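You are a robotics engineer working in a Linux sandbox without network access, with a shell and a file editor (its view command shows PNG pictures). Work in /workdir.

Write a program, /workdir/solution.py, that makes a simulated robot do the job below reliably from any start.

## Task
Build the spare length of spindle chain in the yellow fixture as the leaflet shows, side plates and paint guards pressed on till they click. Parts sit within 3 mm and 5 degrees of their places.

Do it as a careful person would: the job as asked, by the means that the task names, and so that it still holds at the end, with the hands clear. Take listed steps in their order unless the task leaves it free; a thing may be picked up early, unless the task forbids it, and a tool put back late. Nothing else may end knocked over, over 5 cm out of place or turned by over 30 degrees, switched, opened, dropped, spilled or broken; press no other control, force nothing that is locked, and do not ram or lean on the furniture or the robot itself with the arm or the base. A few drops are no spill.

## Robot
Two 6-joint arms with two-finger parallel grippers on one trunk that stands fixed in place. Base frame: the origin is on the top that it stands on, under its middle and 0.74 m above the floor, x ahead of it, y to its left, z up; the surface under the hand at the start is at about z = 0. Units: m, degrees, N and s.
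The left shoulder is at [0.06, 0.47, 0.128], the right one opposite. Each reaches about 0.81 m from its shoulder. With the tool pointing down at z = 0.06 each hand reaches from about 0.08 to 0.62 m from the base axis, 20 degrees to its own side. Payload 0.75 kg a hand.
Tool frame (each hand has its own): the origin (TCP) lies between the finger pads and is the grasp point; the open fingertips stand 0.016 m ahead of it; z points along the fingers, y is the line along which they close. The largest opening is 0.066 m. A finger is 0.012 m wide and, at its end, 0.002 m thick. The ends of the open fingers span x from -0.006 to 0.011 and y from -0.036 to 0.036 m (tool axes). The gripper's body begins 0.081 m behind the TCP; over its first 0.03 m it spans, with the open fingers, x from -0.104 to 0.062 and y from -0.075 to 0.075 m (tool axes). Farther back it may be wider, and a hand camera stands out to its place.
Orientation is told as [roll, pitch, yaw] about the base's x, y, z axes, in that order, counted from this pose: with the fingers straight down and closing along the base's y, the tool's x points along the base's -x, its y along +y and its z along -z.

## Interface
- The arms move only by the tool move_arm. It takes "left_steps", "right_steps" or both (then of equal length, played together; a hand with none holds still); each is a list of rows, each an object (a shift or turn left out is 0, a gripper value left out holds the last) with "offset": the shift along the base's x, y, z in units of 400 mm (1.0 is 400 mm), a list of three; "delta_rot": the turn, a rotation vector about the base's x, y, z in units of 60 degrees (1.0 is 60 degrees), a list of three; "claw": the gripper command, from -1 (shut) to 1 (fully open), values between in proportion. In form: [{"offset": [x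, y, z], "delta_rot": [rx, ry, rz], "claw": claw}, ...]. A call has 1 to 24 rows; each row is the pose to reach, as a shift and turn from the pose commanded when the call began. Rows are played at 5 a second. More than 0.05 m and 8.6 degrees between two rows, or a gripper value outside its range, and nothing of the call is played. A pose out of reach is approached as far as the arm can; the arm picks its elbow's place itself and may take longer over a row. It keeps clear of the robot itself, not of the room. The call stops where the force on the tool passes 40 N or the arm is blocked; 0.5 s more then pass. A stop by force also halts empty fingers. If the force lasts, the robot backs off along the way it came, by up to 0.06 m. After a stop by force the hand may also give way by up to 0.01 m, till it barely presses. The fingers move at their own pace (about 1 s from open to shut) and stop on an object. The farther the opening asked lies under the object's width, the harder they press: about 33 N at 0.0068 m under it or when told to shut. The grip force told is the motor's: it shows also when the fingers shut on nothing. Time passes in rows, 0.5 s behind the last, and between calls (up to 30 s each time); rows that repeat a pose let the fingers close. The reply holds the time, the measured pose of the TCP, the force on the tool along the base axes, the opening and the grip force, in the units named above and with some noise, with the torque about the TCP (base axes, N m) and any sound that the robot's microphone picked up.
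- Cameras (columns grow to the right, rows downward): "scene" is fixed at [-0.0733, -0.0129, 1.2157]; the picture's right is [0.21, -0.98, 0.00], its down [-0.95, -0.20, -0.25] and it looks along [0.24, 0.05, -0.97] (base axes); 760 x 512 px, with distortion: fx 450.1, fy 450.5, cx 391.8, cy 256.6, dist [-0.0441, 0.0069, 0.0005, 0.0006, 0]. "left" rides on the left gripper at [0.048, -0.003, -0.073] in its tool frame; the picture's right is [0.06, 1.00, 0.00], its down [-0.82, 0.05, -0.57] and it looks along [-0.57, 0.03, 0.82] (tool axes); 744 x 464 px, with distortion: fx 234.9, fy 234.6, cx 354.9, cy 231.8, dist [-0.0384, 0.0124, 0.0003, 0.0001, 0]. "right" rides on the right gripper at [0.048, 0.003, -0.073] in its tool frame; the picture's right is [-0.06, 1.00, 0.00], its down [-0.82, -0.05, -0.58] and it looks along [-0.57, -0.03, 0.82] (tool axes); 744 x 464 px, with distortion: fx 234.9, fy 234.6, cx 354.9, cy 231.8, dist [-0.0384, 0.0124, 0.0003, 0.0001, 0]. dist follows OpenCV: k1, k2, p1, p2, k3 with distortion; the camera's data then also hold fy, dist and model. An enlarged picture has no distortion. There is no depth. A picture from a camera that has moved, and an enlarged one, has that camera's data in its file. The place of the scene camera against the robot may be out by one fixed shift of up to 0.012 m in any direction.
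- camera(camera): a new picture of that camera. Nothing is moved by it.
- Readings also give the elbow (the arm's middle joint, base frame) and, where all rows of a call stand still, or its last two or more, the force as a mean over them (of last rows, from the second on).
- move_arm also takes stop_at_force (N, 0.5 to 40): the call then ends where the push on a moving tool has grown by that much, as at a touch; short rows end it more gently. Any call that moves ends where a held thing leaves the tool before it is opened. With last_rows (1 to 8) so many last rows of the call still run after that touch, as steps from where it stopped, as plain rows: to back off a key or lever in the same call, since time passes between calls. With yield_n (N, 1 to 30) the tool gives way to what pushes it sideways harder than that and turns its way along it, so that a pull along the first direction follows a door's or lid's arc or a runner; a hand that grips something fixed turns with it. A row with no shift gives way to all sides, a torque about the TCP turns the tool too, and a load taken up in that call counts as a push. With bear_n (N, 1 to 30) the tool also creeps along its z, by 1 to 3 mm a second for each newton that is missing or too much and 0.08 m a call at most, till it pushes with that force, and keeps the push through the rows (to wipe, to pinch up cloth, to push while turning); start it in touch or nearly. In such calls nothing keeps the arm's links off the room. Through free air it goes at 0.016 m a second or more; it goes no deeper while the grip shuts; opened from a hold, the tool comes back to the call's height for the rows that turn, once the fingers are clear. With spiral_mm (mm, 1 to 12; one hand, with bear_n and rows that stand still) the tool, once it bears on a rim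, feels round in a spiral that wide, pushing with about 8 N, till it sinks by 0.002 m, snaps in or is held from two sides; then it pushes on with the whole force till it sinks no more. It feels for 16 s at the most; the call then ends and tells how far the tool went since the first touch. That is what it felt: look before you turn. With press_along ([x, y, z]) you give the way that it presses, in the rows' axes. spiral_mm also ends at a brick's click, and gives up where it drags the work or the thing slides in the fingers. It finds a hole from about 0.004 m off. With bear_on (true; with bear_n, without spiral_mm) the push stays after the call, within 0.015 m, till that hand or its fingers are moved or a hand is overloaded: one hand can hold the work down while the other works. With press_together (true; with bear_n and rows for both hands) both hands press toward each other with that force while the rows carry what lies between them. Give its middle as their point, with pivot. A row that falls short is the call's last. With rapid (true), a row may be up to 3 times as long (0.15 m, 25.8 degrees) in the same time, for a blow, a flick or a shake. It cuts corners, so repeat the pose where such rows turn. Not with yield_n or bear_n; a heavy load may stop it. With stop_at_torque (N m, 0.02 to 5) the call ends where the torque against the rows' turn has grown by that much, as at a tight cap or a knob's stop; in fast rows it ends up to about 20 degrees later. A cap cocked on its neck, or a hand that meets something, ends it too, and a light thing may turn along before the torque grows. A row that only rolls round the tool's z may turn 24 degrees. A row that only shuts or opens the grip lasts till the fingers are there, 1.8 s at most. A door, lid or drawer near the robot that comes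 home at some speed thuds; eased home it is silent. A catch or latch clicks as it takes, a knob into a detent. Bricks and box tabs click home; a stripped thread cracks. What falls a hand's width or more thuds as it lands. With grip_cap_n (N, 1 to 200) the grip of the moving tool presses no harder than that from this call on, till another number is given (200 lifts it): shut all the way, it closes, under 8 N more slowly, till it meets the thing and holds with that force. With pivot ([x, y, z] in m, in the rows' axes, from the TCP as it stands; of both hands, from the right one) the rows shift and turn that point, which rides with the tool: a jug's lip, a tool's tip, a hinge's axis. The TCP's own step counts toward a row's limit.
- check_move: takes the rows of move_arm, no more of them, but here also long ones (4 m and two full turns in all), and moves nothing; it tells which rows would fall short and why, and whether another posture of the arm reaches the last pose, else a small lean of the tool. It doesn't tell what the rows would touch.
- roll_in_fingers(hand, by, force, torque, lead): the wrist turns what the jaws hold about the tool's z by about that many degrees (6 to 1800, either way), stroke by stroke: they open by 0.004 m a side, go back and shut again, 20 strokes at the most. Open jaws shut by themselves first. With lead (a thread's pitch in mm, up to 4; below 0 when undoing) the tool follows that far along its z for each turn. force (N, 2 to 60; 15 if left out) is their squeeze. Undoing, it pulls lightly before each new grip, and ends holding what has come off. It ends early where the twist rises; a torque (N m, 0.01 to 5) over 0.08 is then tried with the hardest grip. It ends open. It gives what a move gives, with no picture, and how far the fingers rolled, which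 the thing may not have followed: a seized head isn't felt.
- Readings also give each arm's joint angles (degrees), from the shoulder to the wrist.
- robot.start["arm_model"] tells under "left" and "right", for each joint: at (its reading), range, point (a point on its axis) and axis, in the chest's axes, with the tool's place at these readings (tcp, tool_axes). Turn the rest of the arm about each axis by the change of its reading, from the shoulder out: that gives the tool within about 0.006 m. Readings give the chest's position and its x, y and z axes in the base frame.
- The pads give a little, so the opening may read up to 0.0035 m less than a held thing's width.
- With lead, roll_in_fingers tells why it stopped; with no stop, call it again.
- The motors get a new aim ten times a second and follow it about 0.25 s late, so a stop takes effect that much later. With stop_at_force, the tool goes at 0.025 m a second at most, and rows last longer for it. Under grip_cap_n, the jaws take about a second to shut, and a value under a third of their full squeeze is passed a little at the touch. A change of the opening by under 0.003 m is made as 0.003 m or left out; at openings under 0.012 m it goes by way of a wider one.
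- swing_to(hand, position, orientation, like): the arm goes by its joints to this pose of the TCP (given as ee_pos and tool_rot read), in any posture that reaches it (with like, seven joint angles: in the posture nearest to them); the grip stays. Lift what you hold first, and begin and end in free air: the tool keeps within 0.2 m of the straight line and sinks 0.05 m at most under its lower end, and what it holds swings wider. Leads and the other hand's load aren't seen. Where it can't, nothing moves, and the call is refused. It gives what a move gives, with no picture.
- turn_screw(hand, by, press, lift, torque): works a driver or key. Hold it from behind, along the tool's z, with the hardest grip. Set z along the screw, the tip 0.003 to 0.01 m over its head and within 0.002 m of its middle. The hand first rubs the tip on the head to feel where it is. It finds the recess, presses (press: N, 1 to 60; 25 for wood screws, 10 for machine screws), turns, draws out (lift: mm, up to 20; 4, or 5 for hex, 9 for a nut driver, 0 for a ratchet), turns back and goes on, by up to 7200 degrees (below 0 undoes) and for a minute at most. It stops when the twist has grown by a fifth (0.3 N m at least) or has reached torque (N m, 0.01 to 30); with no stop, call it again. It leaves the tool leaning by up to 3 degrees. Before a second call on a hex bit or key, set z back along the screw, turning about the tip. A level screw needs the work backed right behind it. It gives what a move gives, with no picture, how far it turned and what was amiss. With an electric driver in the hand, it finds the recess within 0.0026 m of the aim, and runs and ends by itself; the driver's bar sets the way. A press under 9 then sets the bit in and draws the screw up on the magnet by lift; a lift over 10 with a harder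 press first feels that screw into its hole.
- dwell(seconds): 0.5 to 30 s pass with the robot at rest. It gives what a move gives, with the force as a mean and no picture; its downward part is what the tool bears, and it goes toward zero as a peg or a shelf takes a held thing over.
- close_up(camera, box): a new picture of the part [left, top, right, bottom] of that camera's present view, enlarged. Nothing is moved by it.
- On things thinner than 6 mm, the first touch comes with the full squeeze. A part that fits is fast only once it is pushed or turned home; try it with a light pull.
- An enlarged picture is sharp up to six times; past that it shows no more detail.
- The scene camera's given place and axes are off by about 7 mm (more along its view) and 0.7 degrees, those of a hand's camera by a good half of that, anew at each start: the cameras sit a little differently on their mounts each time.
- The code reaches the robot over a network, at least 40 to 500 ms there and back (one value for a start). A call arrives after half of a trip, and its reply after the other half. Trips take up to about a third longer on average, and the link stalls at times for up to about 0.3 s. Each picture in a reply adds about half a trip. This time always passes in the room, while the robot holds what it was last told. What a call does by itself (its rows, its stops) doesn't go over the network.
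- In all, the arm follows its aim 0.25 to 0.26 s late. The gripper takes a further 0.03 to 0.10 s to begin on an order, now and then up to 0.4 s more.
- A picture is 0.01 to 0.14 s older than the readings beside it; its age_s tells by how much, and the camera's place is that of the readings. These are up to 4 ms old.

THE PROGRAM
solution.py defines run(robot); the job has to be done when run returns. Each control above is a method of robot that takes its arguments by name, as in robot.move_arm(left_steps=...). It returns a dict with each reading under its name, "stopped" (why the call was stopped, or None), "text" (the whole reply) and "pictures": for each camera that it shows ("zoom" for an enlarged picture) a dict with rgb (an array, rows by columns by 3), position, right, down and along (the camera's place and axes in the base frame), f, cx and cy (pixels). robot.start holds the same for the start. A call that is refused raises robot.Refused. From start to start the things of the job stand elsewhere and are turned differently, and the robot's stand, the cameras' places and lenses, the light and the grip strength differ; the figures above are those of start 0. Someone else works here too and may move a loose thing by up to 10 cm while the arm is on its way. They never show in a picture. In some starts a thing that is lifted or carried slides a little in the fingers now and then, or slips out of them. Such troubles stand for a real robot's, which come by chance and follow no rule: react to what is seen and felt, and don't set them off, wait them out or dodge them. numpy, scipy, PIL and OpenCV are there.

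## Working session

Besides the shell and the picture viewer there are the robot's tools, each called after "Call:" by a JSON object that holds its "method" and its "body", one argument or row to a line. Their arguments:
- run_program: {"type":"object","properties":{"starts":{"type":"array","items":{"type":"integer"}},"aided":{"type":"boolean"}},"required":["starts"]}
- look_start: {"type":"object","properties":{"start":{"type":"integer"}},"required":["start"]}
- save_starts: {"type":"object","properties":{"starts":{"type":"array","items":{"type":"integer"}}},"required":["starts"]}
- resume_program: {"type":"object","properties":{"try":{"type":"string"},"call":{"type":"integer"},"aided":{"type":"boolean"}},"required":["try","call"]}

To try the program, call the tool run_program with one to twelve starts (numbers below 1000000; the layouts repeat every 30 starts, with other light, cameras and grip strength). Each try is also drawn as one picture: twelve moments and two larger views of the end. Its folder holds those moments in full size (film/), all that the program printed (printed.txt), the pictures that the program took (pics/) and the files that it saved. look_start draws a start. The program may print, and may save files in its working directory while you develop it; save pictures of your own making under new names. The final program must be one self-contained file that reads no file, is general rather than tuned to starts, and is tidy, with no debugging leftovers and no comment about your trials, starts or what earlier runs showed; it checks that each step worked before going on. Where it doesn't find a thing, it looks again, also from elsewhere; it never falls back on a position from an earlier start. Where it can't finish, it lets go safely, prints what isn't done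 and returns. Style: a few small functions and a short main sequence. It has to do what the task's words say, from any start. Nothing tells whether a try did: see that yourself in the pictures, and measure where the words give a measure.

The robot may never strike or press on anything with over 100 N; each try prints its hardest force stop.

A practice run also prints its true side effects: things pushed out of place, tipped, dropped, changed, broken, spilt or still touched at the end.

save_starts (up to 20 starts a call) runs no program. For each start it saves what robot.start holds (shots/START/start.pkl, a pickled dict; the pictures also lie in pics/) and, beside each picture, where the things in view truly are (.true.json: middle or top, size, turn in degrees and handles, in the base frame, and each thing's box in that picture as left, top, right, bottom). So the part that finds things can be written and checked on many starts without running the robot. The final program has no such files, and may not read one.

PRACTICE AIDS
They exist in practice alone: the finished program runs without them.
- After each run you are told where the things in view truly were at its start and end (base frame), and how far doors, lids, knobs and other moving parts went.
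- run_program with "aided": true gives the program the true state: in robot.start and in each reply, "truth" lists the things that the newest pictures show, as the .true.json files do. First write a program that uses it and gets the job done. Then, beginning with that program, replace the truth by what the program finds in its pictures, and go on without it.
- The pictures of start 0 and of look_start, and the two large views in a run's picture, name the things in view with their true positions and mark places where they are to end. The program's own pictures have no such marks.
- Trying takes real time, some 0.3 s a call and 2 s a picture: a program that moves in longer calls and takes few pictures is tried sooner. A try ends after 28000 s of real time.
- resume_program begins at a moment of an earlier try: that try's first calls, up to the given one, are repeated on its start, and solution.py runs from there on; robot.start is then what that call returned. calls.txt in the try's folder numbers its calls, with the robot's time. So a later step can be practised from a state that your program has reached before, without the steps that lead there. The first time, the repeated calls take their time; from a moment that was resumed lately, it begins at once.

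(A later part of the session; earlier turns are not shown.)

Call:
{"method": "run_program", "body": {
  "starts": [1,14,10,16,32,45,33,35,38,41,47,34]
}}

```text
start 1: the program crashed; ended at 104 s after 50 calls; force stops 0; side effects: none; picture: runs/020_start1/film.png
truly, at the start (base frame, m): pin link middle [0.17, 0.048, 0.023], turned 111.0 degrees; pin link middle [0.318, 0.362, 0.023], turned -31.0 degrees; pin link middle [0.234, 0.355, 0.023], turned -151.0 degrees; roller link middle [0.346, 0.277, 0.009], turned -34.0 degrees; roller link middle [0.142, 0.147, 0.009], turned -113.0 degrees; roller link middle [0.335, 0.434, 0.009], turned 89.0 degrees; roller link middle [0.38, 0.372, 0.009], turned 62.0 degrees; black spindle middle [0.388, 0.148, 0.077], turned 88.0 degrees; silver spindle middle [0.381, -0.052, 0.089], turned 88.0 degrees; black spindle middle [0.386, 0.098, 0.077], turned 88.0 degrees; black spindle middle [0.384, 0.048, 0.077], turned 88.0 degrees; silver spindle middle [0.379, -0.102, 0.089], turned 88.0 degrees; black spindle middle [0.382, -0.002, 0.077], turned 88.0 degrees; side plate middle [0.181, -0.129, 0.022], turned -82.0 degrees; side plate middle [0.227, -0.122, 0.022], turned -82.0 degrees; side plate middle [0.272, -0.115, 0.022], turned -82.0 degrees
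truly, at the end (base frame, m): pin link middle [0.258, 0.09, 0.035], turned 90.0 degrees; pin link middle [0.318, 0.362, 0.023], turned -31.0 degrees; pin link middle [0.234, 0.355, 0.023], turned -151.0 degrees; roller link middle [0.346, 0.277, 0.009], turned -34.0 degrees; roller link middle [0.142, 0.147, 0.009], turned -113.0 degrees; roller link middle [0.335, 0.434, 0.009], turned 89.0 degrees; roller link middle [0.38, 0.372, 0.009], turned 62.0 degrees; black spindle middle [0.388, 0.148, 0.077], turned 88.0 degrees; silver spindle middle [0.381, -0.052, 0.089], turned 88.0 degrees; black spindle middle [0.386, 0.098, 0.077], turned 88.0 degrees; black spindle middle [0.384, 0.048, 0.077], turned 88.0 degrees; silver spindle middle [0.379, -0.102, 0.089], turned 88.0 degrees; black spindle middle [0.382, -0.002, 0.077], turned 88.0 degrees; side plate middle [0.181, -0.129, 0.022], turned -82.0 degrees; side plate middle [0.227, -0.122, 0.022], turned -82.0 degrees; side plate middle [0.272, -0.115, 0.022], turned -82.0 degrees
Traceback (most recent call last):
  File "solution.py", line 1539, in run
    if not persist(cell, lambda: not left_to_do(cell, step), lambda: advance(cell, step)):
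           ~~~~~~~^^^^^^^^^^^^^^^^^^^^^^^^^^^^^^^^^^^^^^^^^^^^^^^^^^^^^^^^^^^^^^^^^^^^^^^
  File "solution.py", line 1519, in persist
    action()
    ~~~~~~^^
  File "solution.py", line 1539, in <lambda>
    if not persist(cell, lambda: not left_to_do(cell, step), lambda: advance(cell, step)):
                                                                     ~~~~~~~^^^^^^^^^^^^
  File "solution.py", line 1490, in advance
    take(cell, plan)
    ~~~~^^^^^^^^^^^^
  File "solution.py", line 1625, in take
    try: _take(cell, plan)
         ~~~~~^^^^^^^^^^^^
  File "solution.py", line 1186, in take
    if not spot(hand, thing, widely, [5 * MM, 5 * MM, 2 * MM, 0.01, 0.01, 0.1]):
           ~~~~^^^^^^^^^^^^^^^^^^^^^^^^^^^^^^^^^^^^^^^^^^^^^^^^^^^^^^^^^^^^^^^^
  File "solution.py", line 1174, in spot
    note('spot', thing.kind.name, score, view=view, items=[(thing.kind, T)], step=six(inv(thing.pose) @ T))  #DEV
    ~~~~^^^^^^^^^^^^^^^^^^^^^^^^^^^^^^^^^^^^^^^^^^^^^^^^^^^^^^^^^^^^^^^^^^^^^^^^^^^^^^^^^^^^^^^^^^^^^^^^^^^
  File "solution.py", line 1603, in note
    cv2.imwrite('o%04d.jpg'%view.n,im[...,::-1]); dump((view,[(s if len(s)<12 else None,T) for s,T in items]),'views.pkl','ab')
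                                                  ~~~~^^^^^^^^^^^^^^^^^^^^^^^^^^^^^^^^^^^^^^^^^^^^^^^^^^^^^^^^^^^^^^^^^^^^^^^^^
  File "solution.py", line 1575, in dump
    with open(path,mode) as f: _P(f).dump(obj)
                               ~~~~~~~~~~^^^^^
AttributeError: Can't get local object 'take.<locals>.lift'

start 14: the program crashed; ended at 107 s after 53 calls; force stops 0; side effects: none; picture: runs/020_start14/film.png
truly, at the start (base frame, m): pin link middle [0.399, 0.132, 0.023], turned -37.0 degrees; pin link middle [0.053, 0.133, 0.023], turned 132.0 degrees; pin link middle [0.389, 0.273, 0.023], turned -170.0 degrees; roller link middle [0.127, 0.262, 0.009], turned -4.0 degrees; roller link middle [0.194, -0.139, 0.009], turned -67.0 degrees; roller link middle [0.38, 0.015, 0.009], turned 84.0 degrees; roller link middle [0.171, 0.113, 0.009], turned -90.0 degrees; black spindle middle [0.433, 0.063, 0.077], turned 92.0 degrees; silver spindle middle [0.438, -0.137, 0.089], turned 92.0 degrees; black spindle middle [0.434, 0.013, 0.077], turned 92.0 degrees; black spindle middle [0.435, -0.037, 0.077], turned 92.0 degrees; silver spindle middle [0.44, -0.187, 0.089], turned 92.0 degrees; black spindle middle [0.437, -0.087, 0.077], turned 92.0 degrees; side plate middle [0.218, -0.276, 0.022], turned -69.0 degrees; side plate middle [0.261, -0.26, 0.022], turned -69.0 degrees; side plate middle [0.304, -0.244, 0.022], turned -69.0 degrees
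truly, at the end (base frame, m): pin link middle [0.399, 0.132, 0.023], turned -37.0 degrees; pin link middle [0.053, 0.133, 0.023], turned 132.0 degrees; pin link middle [0.258, 0.061, 0.035], turned -90.0 degrees; roller link middle [0.194, -0.139, 0.009], turned -67.0 degrees; roller link middle [0.38, 0.015, 0.009], turned 84.0 degrees; roller link middle [0.171, 0.113, 0.009], turned -90.0 degrees; black spindle middle [0.433, 0.063, 0.077], turned 92.0 degrees; silver spindle middle [0.438, -0.137, 0.089], turned 92.0 degrees; black spindle middle [0.434, 0.013, 0.077], turned 92.0 degrees; black spindle middle [0.435, -0.037, 0.077], turned 92.0 degrees; silver spindle middle [0.44, -0.187, 0.089], turned 92.0 degrees; black spindle middle [0.437, -0.087, 0.077], turned 92.0 degrees; side plate middle [0.218, -0.276, 0.022], turned -69.0 degrees; side plate middle [0.261, -0.26, 0.022], turned -69.0 degrees; side plate middle [0.304, -0.244, 0.022], turned -69.0 degrees; paint guard middle [0.343, -0.108, 0.01], turned -178.0 degrees
Traceback (most recent call last):
  File "solution.py", line 1539, in run
    if not persist(cell, lambda: not left_to_do(cell, step), lambda: advance(cell, step)):
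           ~~~~~~~^^^^^^^^^^^^^^^^^^^^^^^^^^^^^^^^^^^^^^^^^^^^^^^^^^^^^^^^^^^^^^^^^^^^^^^
  File "solution.py", line 1519, in persist
    action()
    ~~~~~~^^
  File "solution.py", line 1539, in <lambda>
    if not persist(cell, lambda: not left_to_do(cell, step), lambda: advance(cell, step)):
                                                                     ~~~~~~~^^^^^^^^^^^^
  File "solution.py", line 1490, in advance
    take(cell, plan)
    ~~~~^^^^^^^^^^^^
  File "solution.py", line 1625, in take
    try: _take(cell, plan)
         ~~~~~^^^^^^^^^^^^
  File "solution.py", line 1186, in take
    if not spot(hand, thing, widely, [5 * MM, 5 * MM, 2 * MM, 0.01, 0.01, 0.1]):
           ~~~~^^^^^^^^^^^^^^^^^^^^^^^^^^^^^^^^^^^^^^^^^^^^^^^^^^^^^^^^^^^^^^^^
  File "solution.py", line 1174, in spot
    note('spot', thing.kind.name, score, view=view, items=[(thing.kind, T)], step=six(inv(thing.pose) @ T))  #DEV
    ~~~~^^^^^^^^^^^^^^^^^^^^^^^^^^^^^^^^^^^^^^^^^^^^^^^^^^^^^^^^^^^^^^^^^^^^^^^^^^^^^^^^^^^^^^^^^^^^^^^^^^^
  File "solution.py", line 1603, in note
    cv2.imwrite('o%04d.jpg'%view.n,im[...,::-1]); dump((view,[(s if len(s)<12 else None,T) for s,T in items]),'views.pkl','ab')
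                                                  ~~~~^^^^^^^^^^^^^^^^^^^^^^^^^^^^^^^^^^^^^^^^^^^^^^^^^^^^^^^^^^^^^^^^^^^^^^^^^
  File "solution.py", line 1575, in dump
    with open(path,mode) as f: _P(f).dump(obj)
                               ~~~~~~~~~~^^^^^
AttributeError: Can't get local object 'take.<locals>.lift'

start 10: the program crashed; ended at 199 s after 74 calls; force stops 0; side effects: none; picture: runs/020_start10/film.png
truly, at the start (base frame, m): pin link middle [0.157, -0.107, 0.023], turned 10.0 degrees; pin link middle [0.325, 0.192, 0.023], turned -128.0 degrees; pin link middle [0.014, 0.127, 0.023], turned 131.0 degrees; roller link middle [0.117, 0.118, 0.009], turned 26.0 degrees; roller link middle [0.391, 0.154, 0.009], turned -138.0 degrees; roller link middle [0.092, 0.053, 0.009], turned -20.0 degrees; roller link middle [0.338, -0.085, 0.009], turned 147.0 degrees; black spindle middle [0.415, 0.016, 0.077], turned 93.0 degrees; silver spindle middle [0.426, -0.183, 0.089], turned 93.0 degrees; black spindle middle [0.417, -0.033, 0.077], turned 93.0 degrees; black spindle middle [0.42, -0.083, 0.077], turned 93.0 degrees; silver spindle middle [0.429, -0.233, 0.089], turned 93.0 degrees; black spindle middle [0.423, -0.133, 0.077], turned 93.0 degrees; side plate middle [0.255, -0.255, 0.022], turned -94.0 degrees; side plate middle [0.301, -0.258, 0.022], turned -94.0 degrees; side plate middle [0.346, -0.262, 0.022], turned -94.0 degrees
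truly, at the end (base frame, m): pin link middle [0.262, -0.077, 0.037], turned -88.0 degrees; pin link middle [0.325, 0.192, 0.023], turned -128.0 degrees; pin link middle [0.014, 0.127, 0.023], turned 131.0 degrees; roller link middle [0.117, 0.118, 0.009], turned 26.0 degrees; roller link middle [0.391, 0.154, 0.009], turned -138.0 degrees; roller link middle [0.092, 0.053, 0.009], turned -20.0 degrees; roller link middle [0.338, -0.085, 0.009], turned 147.0 degrees; black spindle middle [0.415, 0.016, 0.077], turned 93.0 degrees; silver spindle middle [0.426, -0.183, 0.089], turned 93.0 degrees; black spindle middle [0.417, -0.033, 0.077], turned 93.0 degrees; black spindle middle [0.42, -0.083, 0.077], turned 93.0 degrees; silver spindle middle [0.429, -0.233, 0.089], turned 93.0 degrees; black spindle middle [0.423, -0.133, 0.077], turned 93.0 degrees; side plate middle [0.255, -0.255, 0.022], turned -94.0 degrees; side plate middle [0.301, -0.258, 0.022], turned -94.0 degrees; side plate middle [0.346, -0.262, 0.022], turned -94.0 degrees
Trying again: a pin link does not sit in its place
Traceback (most recent call last):
  File "solution.py", line 1539, in run
    if not persist(cell, lambda: not left_to_do(cell, step), lambda: advance(cell, step)):
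           ~~~~~~~^^^^^^^^^^^^^^^^^^^^^^^^^^^^^^^^^^^^^^^^^^^^^^^^^^^^^^^^^^^^^^^^^^^^^^^
  File "solution.py", line 1519, in persist
    action()
    ~~~~~~^^
  File "solution.py", line 1539, in <lambda>
    if not persist(cell, lambda: not left_to_do(cell, step), lambda: advance(cell, step)):
                                                                     ~~~~~~~^^^^^^^^^^^^
  File "solution.py", line 1490, in advance
    take(cell, plan)
    ~~~~^^^^^^^^^^^^
  File "solution.py", line 1625, in take
    try: _take(cell, plan)
         ~~~~~^^^^^^^^^^^^
  File "solution.py", line 1186, in take
    if not spot(hand, thing, widely, [5 * MM, 5 * MM, 2 * MM, 0.01, 0.01, 0.1]):
           ~~~~^^^^^^^^^^^^^^^^^^^^^^^^^^^^^^^^^^^^^^^^^^^^^^^^^^^^^^^^^^^^^^^^
  File "solution.py", line 1174, in spot
    note('spot', thing.kind.name, score, view=view, items=[(thing.kind, T)], step=six(inv(thing.pose) @ T))  #DEV
    ~~~~^^^^^^^^^^^^^^^^^^^^^^^^^^^^^^^^^^^^^^^^^^^^^^^^^^^^^^^^^^^^^^^^^^^^^^^^^^^^^^^^^^^^^^^^^^^^^^^^^^^
  File "solution.py", line 1603, in note
    cv2.imwrite('o%04d.jpg'%view.n,im[...,::-1]); dump((view,[(s if len(s)<12 else None,T) for s,T in items]),'views.pkl','ab')
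                                                  ~~~~^^^^^^^^^^^^^^^^^^^^^^^^^^^^^^^^^^^^^^^^^^^^^^^^^^^^^^^^^^^^^^^^^^^^^^^^^
  File "solution.py", line 1575, in dump
    with open(path,mode) as f: _P(f).dump(obj)
                               ~~~~~~~~~~^^^^^
AttributeError: Can't get local object 'take.<locals>.lift'

start 16: the program crashed; ended at 126 s after 56 calls; force stops 0; side effects: none; picture: runs/020_start16/film.png
truly, at the start (base frame, m): pin link middle [0.3, 0.168, 0.023], turned 166.0 degrees; pin link middle [0.133, -0.056, 0.023], turned 167.0 degrees; roller link middle [0.127, 0.014, 0.009], turned 157.0 degrees; roller link middle [0.212, 0.155, 0.009], turned 64.0 degrees; roller link middle [0.35, 0.098, 0.009], turned -132.0 degrees; roller link middle [0.266, 0.209, 0.009], turned 179.0 degrees; black spindle middle [0.387, -0.024, 0.077], turned 97.0 degrees; silver spindle middle [0.411, -0.222, 0.089], turned 97.0 degrees; black spindle middle [0.393, -0.073, 0.077], turned 97.0 degrees; black spindle middle [0.399, -0.123, 0.077], turned 97.0 degrees; silver spindle middle [0.417, -0.272, 0.089], turned 97.0 degrees; black spindle middle [0.405, -0.173, 0.077], turned 97.0 degrees; side plate middle [0.217, -0.266, 0.022], turned -75.0 degrees; side plate middle [0.262, -0.254, 0.022], turned -75.0 degrees; side plate middle [0.306, -0.242, 0.022], turned -75.0 degrees; paint guard middle [0.028, 0.193, 0.01], turned 72.0 degrees
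truly, at the end (base frame, m): pin link middle [0.3, 0.168, 0.023], turned 166.0 degrees; pin link middle [0.258, -0.08, 0.035], turned 90.0 degrees; roller link middle [0.127, 0.014, 0.009], turned 157.0 degrees; roller link middle [0.212, 0.155, 0.009], turned 64.0 degrees; roller link middle [0.35, 0.098, 0.009], turned -132.0 degrees; roller link middle [0.266, 0.209, 0.009], turned 179.0 degrees; black spindle middle [0.387, -0.024, 0.077], turned 97.0 degrees; silver spindle middle [0.411, -0.222, 0.089], turned 97.0 degrees; black spindle middle [0.393, -0.073, 0.077], turned 97.0 degrees; black spindle middle [0.399, -0.123, 0.077], turned 97.0 degrees; silver spindle middle [0.417, -0.272, 0.089], turned 97.0 degrees; black spindle middle [0.405, -0.173, 0.077], turned 97.0 degrees; side plate middle [0.217, -0.266, 0.022], turned -75.0 degrees; side plate middle [0.262, -0.254, 0.022], turned -75.0 degrees; side plate middle [0.306, -0.242, 0.022], turned -75.0 degrees; paint guard middle [0.028, 0.193, 0.01], turned 72.0 degrees
Traceback (most recent call last):
  File "solution.py", line 1539, in run
    if not persist(cell, lambda: not left_to_do(cell, step), lambda: advance(cell, step)):
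           ~~~~~~~^^^^^^^^^^^^^^^^^^^^^^^^^^^^^^^^^^^^^^^^^^^^^^^^^^^^^^^^^^^^^^^^^^^^^^^
  File "solution.py", line 1519, in persist
    action()
    ~~~~~~^^
  File "solution.py", line 1539, in <lambda>
    if not persist(cell, lambda: not left_to_do(cell, step), lambda: advance(cell, step)):
                                                                     ~~~~~~~^^^^^^^^^^^^
  File "solution.py", line 1490, in advance
    take(cell, plan)
    ~~~~^^^^^^^^^^^^
  File "solution.py", line 1625, in take
    try: _take(cell, plan)
         ~~~~~^^^^^^^^^^^^
  File "solution.py", line 1186, in take
    if not spot(hand, thing, widely, [5 * MM, 5 * MM, 2 * MM, 0.01, 0.01, 0.1]):
           ~~~~^^^^^^^^^^^^^^^^^^^^^^^^^^^^^^^^^^^^^^^^^^^^^^^^^^^^^^^^^^^^^^^^
  File "solution.py", line 1174, in spot
    note('spot', thing.kind.name, score, view=view, items=[(thing.kind, T)], step=six(inv(thing.pose) @ T))  #DEV
    ~~~~^^^^^^^^^^^^^^^^^^^^^^^^^^^^^^^^^^^^^^^^^^^^^^^^^^^^^^^^^^^^^^^^^^^^^^^^^^^^^^^^^^^^^^^^^^^^^^^^^^^
  File "solution.py", line 1603, in note
    cv2.imwrite('o%04d.jpg'%view.n,im[...,::-1]); dump((view,[(s if len(s)<12 else None,T) for s,T in items]),'views.pkl','ab')
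                                                  ~~~~^^^^^^^^^^^^^^^^^^^^^^^^^^^^^^^^^^^^^^^^^^^^^^^^^^^^^^^^^^^^^^^^^^^^^^^^^
  File "solution.py", line 1575, in dump
    with open(path,mode) as f: _P(f).dump(obj)
                               ~~~~~~~~~~^^^^^
AttributeError: Can't get local object 'take.<locals>.lift'

start 32: the program crashed; ended at 127 s after 54 calls; force stops 0; side effects: none; picture: runs/020_start32/film.png
truly, at the start (base frame, m): pin link middle [0.337, 0.09, 0.023], turned 30.0 degrees; pin link middle [0.289, 0.205, 0.023], turned -126.0 degrees; pin link middle [0.125, 0.056, 0.023], turned -54.0 degrees; roller link middle [0.399, 0.117, 0.009], turned 95.0 degrees; roller link middle [0.141, -0.015, 0.009], turned -147.0 degrees; roller link middle [0.268, 0.331, 0.009], turned 130.0 degrees; roller link middle [0.089, 0.231, 0.009], turned -146.0 degrees; black spindle middle [0.436, -0.016, 0.077], turned 80.0 degrees; silver spindle middle [0.403, -0.213, 0.089], turned 80.0 degrees; black spindle middle [0.428, -0.065, 0.077], turned 80.0 degrees; black spindle middle [0.42, -0.114, 0.077], turned 80.0 degrees; silver spindle middle [0.395, -0.262, 0.089], turned 80.0 degrees; black spindle middle [0.411, -0.163, 0.077], turned 80.0 degrees; side plate middle [0.182, -0.222, 0.022], turned -97.0 degrees; side plate middle [0.228, -0.228, 0.022], turned -97.0 degrees; side plate middle [0.273, -0.233, 0.022], turned -97.0 degrees
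truly, at the end (base frame, m): pin link middle [0.337, 0.09, 0.023], turned 30.0 degrees; pin link middle [0.289, 0.205, 0.023], turned -126.0 degrees; pin link middle [0.258, 0.061, 0.035], turned -90.0 degrees; roller link middle [0.399, 0.117, 0.009], turned 95.0 degrees; roller link middle [0.141, -0.015, 0.009], turned -147.0 degrees; roller link middle [0.268, 0.331, 0.009], turned 130.0 degrees; roller link middle [0.089, 0.231, 0.009], turned -146.0 degrees; black spindle middle [0.436, -0.016, 0.077], turned 80.0 degrees; silver spindle middle [0.403, -0.213, 0.089], turned 80.0 degrees; black spindle middle [0.428, -0.065, 0.077], turned 80.0 degrees; black spindle middle [0.42, -0.114, 0.077], turned 80.0 degrees; silver spindle middle [0.395, -0.262, 0.089], turned 80.0 degrees; black spindle middle [0.411, -0.163, 0.077], turned 80.0 degrees; side plate middle [0.182, -0.222, 0.022], turned -97.0 degrees; side plate middle [0.228, -0.228, 0.022], turned -97.0 degrees; side plate middle [0.273, -0.233, 0.022], turned -97.0 degrees
Traceback (most recent call last):
  File "solution.py", line 1539, in run
    if not persist(cell, lambda: not left_to_do(cell, step), lambda: advance(cell, step)):
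           ~~~~~~~^^^^^^^^^^^^^^^^^^^^^^^^^^^^^^^^^^^^^^^^^^^^^^^^^^^^^^^^^^^^^^^^^^^^^^^
  File "solution.py", line 1519, in persist
    action()
    ~~~~~~^^
  File "solution.py", line 1539, in <lambda>
    if not persist(cell, lambda: not left_to_do(cell, step), lambda: advance(cell, step)):
                                                                     ~~~~~~~^^^^^^^^^^^^
  File "solution.py", line 1490, in advance
    take(cell, plan)
    ~~~~^^^^^^^^^^^^
  File "solution.py", line 1625, in take
    try: _take(cell, plan)
         ~~~~~^^^^^^^^^^^^
  File "solution.py", line 1186, in take
    if not spot(hand, thing, widely, [5 * MM, 5 * MM, 2 * MM, 0.01, 0.01, 0.1]):
           ~~~~^^^^^^^^^^^^^^^^^^^^^^^^^^^^^^^^^^^^^^^^^^^^^^^^^^^^^^^^^^^^^^^^
  File "solution.py", line 1174, in spot
    note('spot', thing.kind.name, score, view=view, items=[(thing.kind, T)], step=six(inv(thing.pose) @ T))  #DEV
    ~~~~^^^^^^^^^^^^^^^^^^^^^^^^^^^^^^^^^^^^^^^^^^^^^^^^^^^^^^^^^^^^^^^^^^^^^^^^^^^^^^^^^^^^^^^^^^^^^^^^^^^
  File "solution.py", line 1603, in note
    cv2.imwrite('o%04d.jpg'%view.n,im[...,::-1]); dump((view,[(s if len(s)<12 else None,T) for s,T in items]),'views.pkl','ab')
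                                                  ~~~~^^^^^^^^^^^^^^^^^^^^^^^^^^^^^^^^^^^^^^^^^^^^^^^^^^^^^^^^^^^^^^^^^^^^^^^^^
  File "solution.py", line 1575, in dump
    with open(path,mode) as f: _P(f).dump(obj)
                               ~~~~~~~~~~^^^^^
AttributeError: Can't get local object 'take.<locals>.lift'

start 45: the program crashed; ended at 102 s after 51 calls; force stops 0; side effects: none; picture: runs/020_start45/film.png
truly, at the start (base frame, m): pin link middle [0.434, 0.368, 0.023], turned 110.0 degrees; pin link middle [0.353, 0.06, 0.023], turned 89.0 degrees; pin link middle [0.157, 0.016, 0.023], turned 108.0 degrees; roller link middle [0.239, 0.224, 0.009], turned -170.0 degrees; roller link middle [0.151, 0.113, 0.009], turned -58.0 degrees; roller link middle [0.341, 0.207, 0.009], turned 61.0 degrees; roller link middle [0.426, 0.076, 0.009], turned 163.0 degrees; silver spindle middle [0.448, -0.193, 0.089], turned 92.0 degrees; black spindle middle [0.444, -0.043, 0.077], turned 92.0 degrees; black spindle middle [0.445, -0.093, 0.077], turned 92.0 degrees; silver spindle middle [0.449, -0.243, 0.089], turned 92.0 degrees; black spindle middle [0.446, -0.143, 0.077], turned 92.0 degrees; side plate middle [0.167, -0.232, 0.022], turned -104.0 degrees; side plate middle [0.211, -0.243, 0.022], turned -104.0 degrees; side plate middle [0.256, -0.254, 0.022], turned -104.0 degrees; paint guard middle [0.12, -0.062, 0.01], turned -153.0 degrees
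truly, at the end (base frame, m): pin link middle [0.434, 0.368, 0.023], turned 110.0 degrees; pin link middle [0.353, 0.06, 0.023], turned 89.0 degrees; pin link middle [0.258, 0.06, 0.035], turned 90.0 degrees; roller link middle [0.239, 0.224, 0.009], turned -170.0 degrees; roller link middle [0.151, 0.113, 0.009], turned -58.0 degrees; roller link middle [0.341, 0.207, 0.009], turned 61.0 degrees; roller link middle [0.426, 0.076, 0.009], turned 163.0 degrees; black spindle middle [0.442, 0.007, 0.077], turned 92.0 degrees; silver spindle middle [0.448, -0.193, 0.089], turned 92.0 degrees; black spindle middle [0.444, -0.043, 0.077], turned 92.0 degrees; black spindle middle [0.445, -0.093, 0.077], turned 92.0 degrees; silver spindle middle [0.449, -0.243, 0.089], turned 92.0 degrees; black spindle middle [0.446, -0.143, 0.077], turned 92.0 degrees; side plate middle [0.167, -0.232, 0.022], turned -104.0 degrees; side plate middle [0.211, -0.243, 0.022], turned -104.0 degrees; side plate middle [0.256, -0.254, 0.022], turned -104.0 degrees
Traceback (most recent call last):
  File "solution.py", line 1539, in run
    if not persist(cell, lambda: not left_to_do(cell, step), lambda: advance(cell, step)):
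           ~~~~~~~^^^^^^^^^^^^^^^^^^^^^^^^^^^^^^^^^^^^^^^^^^^^^^^^^^^^^^^^^^^^^^^^^^^^^^^
  File "solution.py", line 1519, in persist
    action()
    ~~~~~~^^
  File "solution.py", line 1539, in <lambda>
    if not persist(cell, lambda: not left_to_do(cell, step), lambda: advance(cell, step)):
                                                                     ~~~~~~~^^^^^^^^^^^^
  File "solution.py", line 1490, in advance
    take(cell, plan)
    ~~~~^^^^^^^^^^^^
  File "solution.py", line 1625, in take
    try: _take(cell, plan)
         ~~~~~^^^^^^^^^^^^
  File "solution.py", line 1186, in take
    if not spot(hand, thing, widely, [5 * MM, 5 * MM, 2 * MM, 0.01, 0.01, 0.1]):
           ~~~~^^^^^^^^^^^^^^^^^^^^^^^^^^^^^^^^^^^^^^^^^^^^^^^^^^^^^^^^^^^^^^^^
  File "solution.py", line 1174, in spot
    note('spot', thing.kind.name, score, view=view, items=[(thing.kind, T)], step=six(inv(thing.pose) @ T))  #DEV
    ~~~~^^^^^^^^^^^^^^^^^^^^^^^^^^^^^^^^^^^^^^^^^^^^^^^^^^^^^^^^^^^^^^^^^^^^^^^^^^^^^^^^^^^^^^^^^^^^^^^^^^^
  File "solution.py", line 1603, in note
    cv2.imwrite('o%04d.jpg'%view.n,im[...,::-1]); dump((view,[(s if len(s)<12 else None,T) for s,T in items]),'views.pkl','ab')
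                                                  ~~~~^^^^^^^^^^^^^^^^^^^^^^^^^^^^^^^^^^^^^^^^^^^^^^^^^^^^^^^^^^^^^^^^^^^^^^^^^
  File "solution.py", line 1575, in dump
    with open(path,mode) as f: _P(f).dump(obj)
                               ~~~~~~~~~~^^^^^
AttributeError: Can't get local object 'take.<locals>.lift'

start 33: the program crashed; ended at 128 s after 53 calls; force stops 0; side effects: none; picture: runs/020_start33/film.png
truly, at the start (base frame, m): pin link middle [0.161, 0.027, 0.023], turned -29.0 degrees; pin link middle [0.449, 0.156, 0.023], turned 9.0 degrees; pin link middle [0.435, 0.212, 0.023], turned 95.0 degrees; roller link middle [0.091, 0.164, 0.009], turned 2.0 degrees; roller link middle [0.26, 0.235, 0.009], turned -36.0 degrees; roller link middle [0.343, 0.068, 0.009], turned -88.0 degrees; roller link middle [0.188, 0.239, 0.009], turned -92.0 degrees; black spindle middle [0.447, 0.047, 0.077], turned 81.0 degrees; silver spindle middle [0.416, -0.151, 0.089], turned 81.0 degrees; black spindle middle [0.439, -0.003, 0.077], turned 81.0 degrees; black spindle middle [0.431, -0.052, 0.077], turned 81.0 degrees; silver spindle middle [0.408, -0.2, 0.089], turned 81.0 degrees; black spindle middle [0.424, -0.102, 0.077], turned 81.0 degrees; side plate middle [0.163, -0.175, 0.022], turned -104.0 degrees; side plate middle [0.208, -0.186, 0.022], turned -104.0 degrees; side plate middle [0.253, -0.197, 0.022], turned -104.0 degrees
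truly, at the end (base frame, m): pin link middle [0.258, 0.11, 0.035], turned 90.0 degrees; pin link middle [0.449, 0.156, 0.023], turned 9.0 degrees; pin link middle [0.435, 0.212, 0.023], turned 95.0 degrees; roller link middle [0.091, 0.164, 0.009], turned 2.0 degrees; roller link middle [0.26, 0.235, 0.009], turned -36.0 degrees; roller link middle [0.343, 0.068, 0.009], turned -88.0 degrees; roller link middle [0.188, 0.239, 0.009], turned -92.0 degrees; black spindle middle [0.447, 0.047, 0.077], turned 81.0 degrees; silver spindle middle [0.416, -0.151, 0.089], turned 81.0 degrees; black spindle middle [0.439, -0.003, 0.077], turned 81.0 degrees; black spindle middle [0.431, -0.052, 0.077], turned 81.0 degrees; silver spindle middle [0.408, -0.2, 0.089], turned 81.0 degrees; black spindle middle [0.424, -0.102, 0.077], turned 81.0 degrees; side plate middle [0.163, -0.175, 0.022], turned -104.0 degrees; side plate middle [0.208, -0.186, 0.022], turned -104.0 degrees; side plate middle [0.253, -0.197, 0.022], turned -104.0 degrees
Traceback (most recent call last):
  File "solution.py", line 1539, in run
    if not persist(cell, lambda: not left_to_do(cell, step), lambda: advance(cell, step)):
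           ~~~~~~~^^^^^^^^^^^^^^^^^^^^^^^^^^^^^^^^^^^^^^^^^^^^^^^^^^^^^^^^^^^^^^^^^^^^^^^
  File "solution.py", line 1519, in persist
    action()
    ~~~~~~^^
  File "solution.py", line 1539, in <lambda>
    if not persist(cell, lambda: not left_to_do(cell, step), lambda: advance(cell, step)):
                                                                     ~~~~~~~^^^^^^^^^^^^
  File "solution.py", line 1490, in advance
    take(cell, plan)
    ~~~~^^^^^^^^^^^^
  File "solution.py", line 1625, in take
    try: _take(cell, plan)
         ~~~~~^^^^^^^^^^^^
  File "solution.py", line 1186, in take
    if not spot(hand, thing, widely, [5 * MM, 5 * MM, 2 * MM, 0.01, 0.01, 0.1]):
           ~~~~^^^^^^^^^^^^^^^^^^^^^^^^^^^^^^^^^^^^^^^^^^^^^^^^^^^^^^^^^^^^^^^^
  File "solution.py", line 1174, in spot
    note('spot', thing.kind.name, score, view=view, items=[(thing.kind, T)], step=six(inv(thing.pose) @ T))  #DEV
    ~~~~^^^^^^^^^^^^^^^^^^^^^^^^^^^^^^^^^^^^^^^^^^^^^^^^^^^^^^^^^^^^^^^^^^^^^^^^^^^^^^^^^^^^^^^^^^^^^^^^^^^
  File "solution.py", line 1603, in note
    cv2.imwrite('o%04d.jpg'%view.n,im[...,::-1]); dump((view,[(s if len(s)<12 else None,T) for s,T in items]),'views.pkl','ab')
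                                                  ~~~~^^^^^^^^^^^^^^^^^^^^^^^^^^^^^^^^^^^^^^^^^^^^^^^^^^^^^^^^^^^^^^^^^^^^^^^^^
  File "solution.py", line 1575, in dump
    with open(path,mode) as f: _P(f).dump(obj)
                               ~~~~~~~~~~^^^^^
AttributeError: Can't get local object 'take.<locals>.lift'

start 35: the program crashed; ended at 120 s after 54 calls; force stops 0; side effects: none; picture: runs/020_start35/film.png
truly, at the start (base frame, m): pin link middle [0.134, 0.234, 0.023], turned -129.0 degrees; pin link middle [0.418, 0.066, 0.023], turned -28.0 degrees; pin link middle [0.34, -0.142, 0.023], turned 61.0 degrees; roller link middle [0.33, 0.018, 0.009], turned 71.0 degrees; roller link middle [0.22, 0.313, 0.009], turned -113.0 degrees; roller link middle [0.29, 0.349, 0.009], turned 46.0 degrees; roller link middle [0.337, 0.271, 0.009], turned 94.0 degrees; black spindle middle [0.443, -0.032, 0.077], turned 87.0 degrees; silver spindle middle [0.432, -0.231, 0.089], turned 87.0 degrees; black spindle middle [0.44, -0.082, 0.077], turned 87.0 degrees; black spindle middle [0.437, -0.132, 0.077], turned 87.0 degrees; silver spindle middle [0.429, -0.281, 0.089], turned 87.0 degrees; black spindle middle [0.434, -0.182, 0.077], turned 87.0 degrees; side plate middle [0.251, -0.248, 0.022], turned -89.0 degrees; side plate middle [0.297, -0.246, 0.022], turned -89.0 degrees; side plate middle [0.343, -0.245, 0.022], turned -89.0 degrees
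truly, at the end (base frame, m): pin link middle [0.134, 0.234, 0.023], turned -129.0 degrees; pin link middle [0.418, 0.066, 0.023], turned -28.0 degrees; pin link middle [0.258, -0.081, 0.035], turned -90.0 degrees; roller link middle [0.33, 0.018, 0.009], turned 71.0 degrees; roller link middle [0.22, 0.313, 0.009], turned -113.0 degrees; roller link middle [0.29, 0.349, 0.009], turned 46.0 degrees; roller link middle [0.337, 0.271, 0.009], turned 94.0 degrees; black spindle middle [0.443, -0.032, 0.077], turned 87.0 degrees; silver spindle middle [0.432, -0.231, 0.089], turned 87.0 degrees; black spindle middle [0.44, -0.082, 0.077], turned 87.0 degrees; black spindle middle [0.437, -0.132, 0.077], turned 87.0 degrees; silver spindle middle [0.429, -0.281, 0.089], turned 87.0 degrees; black spindle middle [0.434, -0.182, 0.077], turned 87.0 degrees; side plate middle [0.251, -0.248, 0.022], turned -89.0 degrees; side plate middle [0.297, -0.246, 0.022], turned -89.0 degrees; side plate middle [0.343, -0.245, 0.022], turned -89.0 degrees
Traceback (most recent call last):
  File "solution.py", line 1539, in run
    if not persist(cell, lambda: not left_to_do(cell, step), lambda: advance(cell, step)):
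           ~~~~~~~^^^^^^^^^^^^^^^^^^^^^^^^^^^^^^^^^^^^^^^^^^^^^^^^^^^^^^^^^^^^^^^^^^^^^^^
  File "solution.py", line 1519, in persist
    action()
    ~~~~~~^^
  File "solution.py", line 1539, in <lambda>
    if not persist(cell, lambda: not left_to_do(cell, step), lambda: advance(cell, step)):
                                                                     ~~~~~~~^^^^^^^^^^^^
  File "solution.py", line 1490, in advance
    take(cell, plan)
    ~~~~^^^^^^^^^^^^
  File "solution.py", line 1625, in take
    try: _take(cell, plan)
         ~~~~~^^^^^^^^^^^^
  File "solution.py", line 1186, in take
    if not spot(hand, thing, widely, [5 * MM, 5 * MM, 2 * MM, 0.01, 0.01, 0.1]):
           ~~~~^^^^^^^^^^^^^^^^^^^^^^^^^^^^^^^^^^^^^^^^^^^^^^^^^^^^^^^^^^^^^^^^
  File "solution.py", line 1174, in spot
    note('spot', thing.kind.name, score, view=view, items=[(thing.kind, T)], step=six(inv(thing.pose) @ T))  #DEV
    ~~~~^^^^^^^^^^^^^^^^^^^^^^^^^^^^^^^^^^^^^^^^^^^^^^^^^^^^^^^^^^^^^^^^^^^^^^^^^^^^^^^^^^^^^^^^^^^^^^^^^^^
  File "solution.py", line 1603, in note
    cv2.imwrite('o%04d.jpg'%view.n,im[...,::-1]); dump((view,[(s if len(s)<12 else None,T) for s,T in items]),'views.pkl','ab')
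                                                  ~~~~^^^^^^^^^^^^^^^^^^^^^^^^^^^^^^^^^^^^^^^^^^^^^^^^^^^^^^^^^^^^^^^^^^^^^^^^^
  File "solution.py", line 1575, in dump
    with open(path,mode) as f: _P(f).dump(obj)
                               ~~~~~~~~~~^^^^^
AttributeError: Can't get local object 'take.<locals>.lift'

start 38: the program crashed; ended at 127 s after 53 calls; force stops 0; side effects: none; picture: runs/020_start38/film.png
truly, at the start (base frame, m): pin link middle [0.379, 0.263, 0.023], turned -41.0 degrees; pin link middle [0.115, 0.213, 0.023], turned -40.0 degrees; pin link middle [0.138, 0.013, 0.023], turned -171.0 degrees; roller link middle [0.311, -0.048, 0.009], turned 86.0 degrees; roller link middle [0.141, -0.039, 0.009], turned -140.0 degrees; roller link middle [0.261, 0.229, 0.009], turned 84.0 degrees; roller link middle [0.437, 0.068, 0.009], turned -80.0 degrees; black spindle middle [0.407, -0.044, 0.077], turned 99.0 degrees; silver spindle middle [0.44, -0.242, 0.089], turned 99.0 degrees; black spindle middle [0.415, -0.094, 0.077], turned 99.0 degrees; black spindle middle [0.424, -0.143, 0.077], turned 99.0 degrees; silver spindle middle [0.448, -0.291, 0.089], turned 99.0 degrees; black spindle middle [0.432, -0.192, 0.077], turned 99.0 degrees; side plate middle [0.229, -0.266, 0.022], turned -87.0 degrees; side plate middle [0.274, -0.263, 0.022], turned -87.0 degrees; side plate middle [0.32, -0.261, 0.022], turned -87.0 degrees
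truly, at the end (base frame, m): pin link middle [0.258, 0.061, 0.035], turned -90.0 degrees; pin link middle [0.115, 0.213, 0.023], turned -40.0 degrees; pin link middle [0.138, 0.013, 0.023], turned -171.0 degrees; roller link middle [0.311, -0.048, 0.009], turned 86.0 degrees; roller link middle [0.141, -0.039, 0.009], turned -140.0 degrees; roller link middle [0.261, 0.229, 0.009], turned 84.0 degrees; roller link middle [0.437, 0.068, 0.009], turned -80.0 degrees; black spindle middle [0.407, -0.044, 0.077], turned 99.0 degrees; silver spindle middle [0.44, -0.242, 0.089], turned 99.0 degrees; black spindle middle [0.415, -0.094, 0.077], turned 99.0 degrees; black spindle middle [0.424, -0.143, 0.077], turned 99.0 degrees; silver spindle middle [0.448, -0.291, 0.089], turned 99.0 degrees; black spindle middle [0.432, -0.192, 0.077], turned 99.0 degrees; side plate middle [0.229, -0.266, 0.022], turned -87.0 degrees; side plate middle [0.274, -0.263, 0.022], turned -87.0 degrees; side plate middle [0.32, -0.261, 0.022], turned -87.0 degrees
Traceback (most recent call last):
  File "solution.py", line 1539, in run
    if not persist(cell, lambda: not left_to_do(cell, step), lambda: advance(cell, step)):
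           ~~~~~~~^^^^^^^^^^^^^^^^^^^^^^^^^^^^^^^^^^^^^^^^^^^^^^^^^^^^^^^^^^^^^^^^^^^^^^^
  File "solution.py", line 1519, in persist
    action()
    ~~~~~~^^
  File "solution.py", line 1539, in <lambda>
    if not persist(cell, lambda: not left_to_do(cell, step), lambda: advance(cell, step)):
                                                                     ~~~~~~~^^^^^^^^^^^^
  File "solution.py", line 1490, in advance
    take(cell, plan)
    ~~~~^^^^^^^^^^^^
  File "solution.py", line 1625, in take
    try: _take(cell, plan)
         ~~~~~^^^^^^^^^^^^
  File "solution.py", line 1186, in take
    if not spot(hand, thing, widely, [5 * MM, 5 * MM, 2 * MM, 0.01, 0.01, 0.1]):
           ~~~~^^^^^^^^^^^^^^^^^^^^^^^^^^^^^^^^^^^^^^^^^^^^^^^^^^^^^^^^^^^^^^^^
  File "solution.py", line 1174, in spot
    note('spot', thing.kind.name, score, view=view, items=[(thing.kind, T)], step=six(inv(thing.pose) @ T))  #DEV
    ~~~~^^^^^^^^^^^^^^^^^^^^^^^^^^^^^^^^^^^^^^^^^^^^^^^^^^^^^^^^^^^^^^^^^^^^^^^^^^^^^^^^^^^^^^^^^^^^^^^^^^^
  File "solution.py", line 1603, in note
    cv2.imwrite('o%04d.jpg'%view.n,im[...,::-1]); dump((view,[(s if len(s)<12 else None,T) for s,T in items]),'views.pkl','ab')
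                                                  ~~~~^^^^^^^^^^^^^^^^^^^^^^^^^^^^^^^^^^^^^^^^^^^^^^^^^^^^^^^^^^^^^^^^^^^^^^^^^
  File "solution.py", line 1575, in dump
    with open(path,mode) as f: _P(f).dump(obj)
                               ~~~~~~~~~~^^^^^
AttributeError: Can't get local object 'take.<locals>.lift'

start 41: the program crashed; ended at 95 s after 49 calls; force stops 0; side effects: none; picture: runs/020_start41/film.png
truly, at the start (base frame, m): pin link middle [0.14, -0.01, 0.023], turned 133.0 degrees; pin link middle [0.446, 0.265, 0.023], turned -120.0 degrees; pin link middle [0.401, 0.167, 0.023], turned -2.0 degrees; roller link middle [0.364, 0.083, 0.009], turned 2.0 degrees; roller link middle [0.431, 0.101, 0.009], turned 136.0 degrees; roller link middle [0.217, 0.25, 0.009], turned 50.0 degrees; roller link middle [0.22, 0.169, 0.009], turned 85.0 degrees; black spindle middle [0.439, 0.035, 0.077], turned 89.0 degrees; silver spindle middle [0.434, -0.165, 0.089], turned 89.0 degrees; black spindle middle [0.438, -0.015, 0.077], turned 89.0 degrees; black spindle middle [0.436, -0.065, 0.077], turned 89.0 degrees; silver spindle middle [0.433, -0.215, 0.089], turned 89.0 degrees; black spindle middle [0.435, -0.115, 0.077], turned 89.0 degrees; side plate middle [0.167, -0.26, 0.022], turned -90.0 degrees; side plate middle [0.213, -0.259, 0.022], turned -90.0 degrees; side plate middle [0.259, -0.259, 0.022], turned -90.0 degrees
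truly, at the end (base frame, m): pin link middle [0.258, -0.08, 0.035], turned 90.0 degrees; pin link middle [0.446, 0.265, 0.023], turned -120.0 degrees; pin link middle [0.401, 0.167, 0.023], turned -2.0 degrees; roller link middle [0.364, 0.083, 0.009], turned 2.0 degrees; roller link middle [0.431, 0.101, 0.009], turned 136.0 degrees; roller link middle [0.217, 0.25, 0.009], turned 50.0 degrees; roller link middle [0.22, 0.169, 0.009], turned 85.0 degrees; black spindle middle [0.439, 0.035, 0.077], turned 89.0 degrees; silver spindle middle [0.434, -0.165, 0.089], turned 89.0 degrees; black spindle middle [0.438, -0.015, 0.077], turned 89.0 degrees; black spindle middle [0.436, -0.065, 0.077], turned 89.0 degrees; silver spindle middle [0.433, -0.215, 0.089], turned 89.0 degrees; black spindle middle [0.435, -0.115, 0.077], turned 89.0 degrees; side plate middle [0.167, -0.26, 0.022], turned -90.0 degrees; side plate middle [0.213, -0.259, 0.022], turned -90.0 degrees; side plate middle [0.259, -0.259, 0.022], turned -90.0 degrees
Traceback (most recent call last):
  File "solution.py", line 1539, in run
    if not persist(cell, lambda: not left_to_do(cell, step), lambda: advance(cell, step)):
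           ~~~~~~~^^^^^^^^^^^^^^^^^^^^^^^^^^^^^^^^^^^^^^^^^^^^^^^^^^^^^^^^^^^^^^^^^^^^^^^
  File "solution.py", line 1519, in persist
    action()
    ~~~~~~^^
  File "solution.py", line 1539, in <lambda>
    if not persist(cell, lambda: not left_to_do(cell, step), lambda: advance(cell, step)):
                                                                     ~~~~~~~^^^^^^^^^^^^
  File "solution.py", line 1490, in advance
    take(cell, plan)
    ~~~~^^^^^^^^^^^^
  File "solution.py", line 1625, in take
    try: _take(cell, plan)
         ~~~~~^^^^^^^^^^^^
  File "solution.py", line 1186, in take
    if not spot(hand, thing, widely, [5 * MM, 5 * MM, 2 * MM, 0.01, 0.01, 0.1]):
           ~~~~^^^^^^^^^^^^^^^^^^^^^^^^^^^^^^^^^^^^^^^^^^^^^^^^^^^^^^^^^^^^^^^^
  File "solution.py", line 1174, in spot
    note('spot', thing.kind.name, score, view=view, items=[(thing.kind, T)], step=six(inv(thing.pose) @ T))  #DEV
    ~~~~^^^^^^^^^^^^^^^^^^^^^^^^^^^^^^^^^^^^^^^^^^^^^^^^^^^^^^^^^^^^^^^^^^^^^^^^^^^^^^^^^^^^^^^^^^^^^^^^^^^
  File "solution.py", line 1603, in note
    cv2.imwrite('o%04d.jpg'%view.n,im[...,::-1]); dump((view,[(s if len(s)<12 else None,T) for s,T in items]),'views.pkl','ab')
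                                                  ~~~~^^^^^^^^^^^^^^^^^^^^^^^^^^^^^^^^^^^^^^^^^^^^^^^^^^^^^^^^^^^^^^^^^^^^^^^^^
  File "solution.py", line 1575, in dump
    with open(path,mode) as f: _P(f).dump(obj)
                               ~~~~~~~~~~^^^^^
AttributeError: Can't get local object 'take.<locals>.lift'

start 47: the program crashed; ended at 114 s after 53 calls; force stops 0; side effects: none; picture: runs/020_start47/film.png
truly, at the start (base frame, m): pin link middle [0.155, 0.172, 0.023], turned -102.0 degrees; pin link middle [0.313, -0.104, 0.023], turned 93.0 degrees; pin link middle [0.177, -0.043, 0.023], turned -174.0 degrees; roller link middle [0.428, 0.243, 0.009], turned -43.0 degrees; roller link middle [0.154, -0.139, 0.009], turned 177.0 degrees; roller link middle [0.334, 0.334, 0.009], turned -49.0 degrees; roller link middle [0.14, 0.108, 0.009], turned -40.0 degrees; black spindle middle [0.398, 0.119, 0.077], turned 97.0 degrees; silver spindle middle [0.422, -0.08, 0.089], turned 97.0 degrees; black spindle middle [0.404, 0.069, 0.077], turned 97.0 degrees; black spindle middle [0.41, 0.019, 0.077], turned 97.0 degrees; silver spindle middle [0.428, -0.13, 0.089], turned 97.0 degrees; black spindle middle [0.416, -0.03, 0.077], turned 97.0 degrees; side plate middle [0.103, -0.225, 0.022], turned -85.0 degrees; side plate middle [0.149, -0.221, 0.022], turned -85.0 degrees; side plate middle [0.194, -0.216, 0.022], turned -85.0 degrees
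truly, at the end (base frame, m): pin link middle [0.155, 0.172, 0.023], turned -102.0 degrees; pin link middle [0.313, -0.104, 0.023], turned 93.0 degrees; pin link middle [0.257, -0.081, 0.035], turned 90.0 degrees; roller link middle [0.428, 0.243, 0.009], turned -43.0 degrees; roller link middle [0.154, -0.139, 0.009], turned 177.0 degrees; roller link middle [0.334, 0.334, 0.009], turned -49.0 degrees; roller link middle [0.14, 0.108, 0.009], turned -40.0 degrees; black spindle middle [0.398, 0.119, 0.077], turned 97.0 degrees; silver spindle middle [0.422, -0.08, 0.089], turned 97.0 degrees; black spindle middle [0.404, 0.069, 0.077], turned 97.0 degrees; black spindle middle [0.41, 0.019, 0.077], turned 97.0 degrees; silver spindle middle [0.428, -0.13, 0.089], turned 97.0 degrees; black spindle middle [0.416, -0.03, 0.077], turned 97.0 degrees; side plate middle [0.103, -0.225, 0.022], turned -85.0 degrees; side plate middle [0.149, -0.221, 0.022], turned -85.0 degrees; side plate middle [0.194, -0.216, 0.022], turned -85.0 degrees
Traceback (most recent call last):
  File "solution.py", line 1539, in run
    if not persist(cell, lambda: not left_to_do(cell, step), lambda: advance(cell, step)):
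           ~~~~~~~^^^^^^^^^^^^^^^^^^^^^^^^^^^^^^^^^^^^^^^^^^^^^^^^^^^^^^^^^^^^^^^^^^^^^^^
  File "solution.py", line 1519, in persist
    action()
    ~~~~~~^^
  File "solution.py", line 1539, in <lambda>
    if not persist(cell, lambda: not left_to_do(cell, step), lambda: advance(cell, step)):
                                                                     ~~~~~~~^^^^^^^^^^^^
  File "solution.py", line 1490, in advance
    take(cell, plan)
    ~~~~^^^^^^^^^^^^
  File "solution.py", line 1625, in take
    try: _take(cell, plan)
         ~~~~~^^^^^^^^^^^^
  File "solution.py", line 1186, in take
    if not spot(hand, thing, widely, [5 * MM, 5 * MM, 2 * MM, 0.01, 0.01, 0.1]):
           ~~~~^^^^^^^^^^^^^^^^^^^^^^^^^^^^^^^^^^^^^^^^^^^^^^^^^^^^^^^^^^^^^^^^
  File "solution.py", line 1174, in spot
    note('spot', thing.kind.name, score, view=view, items=[(thing.kind, T)], step=six(inv(thing.pose) @ T))  #DEV
    ~~~~^^^^^^^^^^^^^^^^^^^^^^^^^^^^^^^^^^^^^^^^^^^^^^^^^^^^^^^^^^^^^^^^^^^^^^^^^^^^^^^^^^^^^^^^^^^^^^^^^^^
  File "solution.py", line 1603, in note
    cv2.imwrite('o%04d.jpg'%view.n,im[...,::-1]); dump((view,[(s if len(s)<12 else None,T) for s,T in items]),'views.pkl','ab')
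                                                  ~~~~^^^^^^^^^^^^^^^^^^^^^^^^^^^^^^^^^^^^^^^^^^^^^^^^^^^^^^^^^^^^^^^^^^^^^^^^^
  File "solution.py", line 1575, in dump
    with open(path,mode) as f: _P(f).dump(obj)
                               ~~~~~~~~~~^^^^^
AttributeError: Can't get local object 'take.<locals>.lift'

start 34: the program crashed; ended at 102 s after 50 calls; force stops 0; side effects: none; picture: runs/020_start34/film.png
truly, at the start (base frame, m): pin link middle [0.234, 0.278, 0.023], turned -112.0 degrees; pin link middle [0.202, -0.064, 0.023], turned -34.0 degrees; pin link middle [0.167, 0.304, 0.023], turned -171.0 degrees; roller link middle [0.249, 0.194, 0.009], turned 125.0 degrees; roller link middle [0.159, 0.01, 0.009], turned 112.0 degrees; roller link middle [0.143, 0.134, 0.009], turned -168.0 degrees; roller link middle [0.34, 0.016, 0.009], turned 36.0 degrees; black spindle middle [0.413, -0.017, 0.077], turned 91.0 degrees; silver spindle middle [0.417, -0.217, 0.089], turned 91.0 degrees; black spindle middle [0.414, -0.067, 0.077], turned 91.0 degrees; black spindle middle [0.415, -0.117, 0.077], turned 91.0 degrees; silver spindle middle [0.418, -0.267, 0.089], turned 91.0 degrees; black spindle middle [0.416, -0.167, 0.077], turned 91.0 degrees; side plate middle [0.101, -0.225, 0.022], turned -99.0 degrees; side plate middle [0.146, -0.232, 0.022], turned -99.0 degrees; side plate middle [0.192, -0.239, 0.022], turned -99.0 degrees
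truly, at the end (base frame, m): pin link middle [0.258, 0.061, 0.035], turned -90.0 degrees; pin link middle [0.202, -0.064, 0.023], turned -34.0 degrees; pin link middle [0.167, 0.304, 0.023], turned -171.0 degrees; roller link middle [0.254, 0.27, 0.009], turned 125.0 degrees; roller link middle [0.159, 0.01, 0.009], turned 112.0 degrees; roller link middle [0.143, 0.134, 0.009], turned -168.0 degrees; roller link middle [0.34, 0.016, 0.009], turned 36.0 degrees; black spindle middle [0.413, -0.017, 0.077], turned 91.0 degrees; silver spindle middle [0.417, -0.217, 0.089], turned 91.0 degrees; black spindle middle [0.414, -0.067, 0.077], turned 91.0 degrees; black spindle middle [0.415, -0.117, 0.077], turned 91.0 degrees; silver spindle middle [0.418, -0.267, 0.089], turned 91.0 degrees; black spindle middle [0.416, -0.167, 0.077], turned 91.0 degrees; side plate middle [0.101, -0.225, 0.022], turned -99.0 degrees; side plate middle [0.146, -0.232, 0.022], turned -99.0 degrees; side plate middle [0.192, -0.239, 0.022], turned -99.0 degrees
Traceback (most recent call last):
  File "solution.py", line 1539, in run
    if not persist(cell, lambda: not left_to_do(cell, step), lambda: advance(cell, step)):
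           ~~~~~~~^^^^^^^^^^^^^^^^^^^^^^^^^^^^^^^^^^^^^^^^^^^^^^^^^^^^^^^^^^^^^^^^^^^^^^^
  File "solution.py", line 1519, in persist
    action()
    ~~~~~~^^
  File "solution.py", line 1539, in <lambda>
    if not persist(cell, lambda: not left_to_do(cell, step), lambda: advance(cell, step)):
                                                                     ~~~~~~~^^^^^^^^^^^^
  File "solution.py", line 1490, in advance
    take(cell, plan)
    ~~~~^^^^^^^^^^^^
  File "solution.py", line 1625, in take
    try: _take(cell, plan)
         ~~~~~^^^^^^^^^^^^
  File "solution.py", line 1186, in take
    if not spot(hand, thing, widely, [5 * MM, 5 * MM, 2 * MM, 0.01, 0.01, 0.1]):
           ~~~~^^^^^^^^^^^^^^^^^^^^^^^^^^^^^^^^^^^^^^^^^^^^^^^^^^^^^^^^^^^^^^^^
  File "solution.py", line 1174, in spot
    note('spot', thing.kind.name, score, view=view, items=[(thing.kind, T)], step=six(inv(thing.pose) @ T))  #DEV
    ~~~~^^^^^^^^^^^^^^^^^^^^^^^^^^^^^^^^^^^^^^^^^^^^^^^^^^^^^^^^^^^^^^^^^^^^^^^^^^^^^^^^^^^^^^^^^^^^^^^^^^^
  File "solution.py", line 1603, in note
    cv2.imwrite('o%04d.jpg'%view.n,im[...,::-1]); dump((view,[(s if len(s)<12 else None,T) for s,T in items]),'views.pkl','ab')
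                                                  ~~~~^^^^^^^^^^^^^^^^^^^^^^^^^^^^^^^^^^^^^^^^^^^^^^^^^^^^^^^^^^^^^^^^^^^^^^^^^
  File "solution.py", line 1575, in dump
    with open(path,mode) as f: _P(f).dump(obj)
                               ~~~~~~~~~~^^^^^
AttributeError: Can't get local object 'take.<locals>.lift'
```

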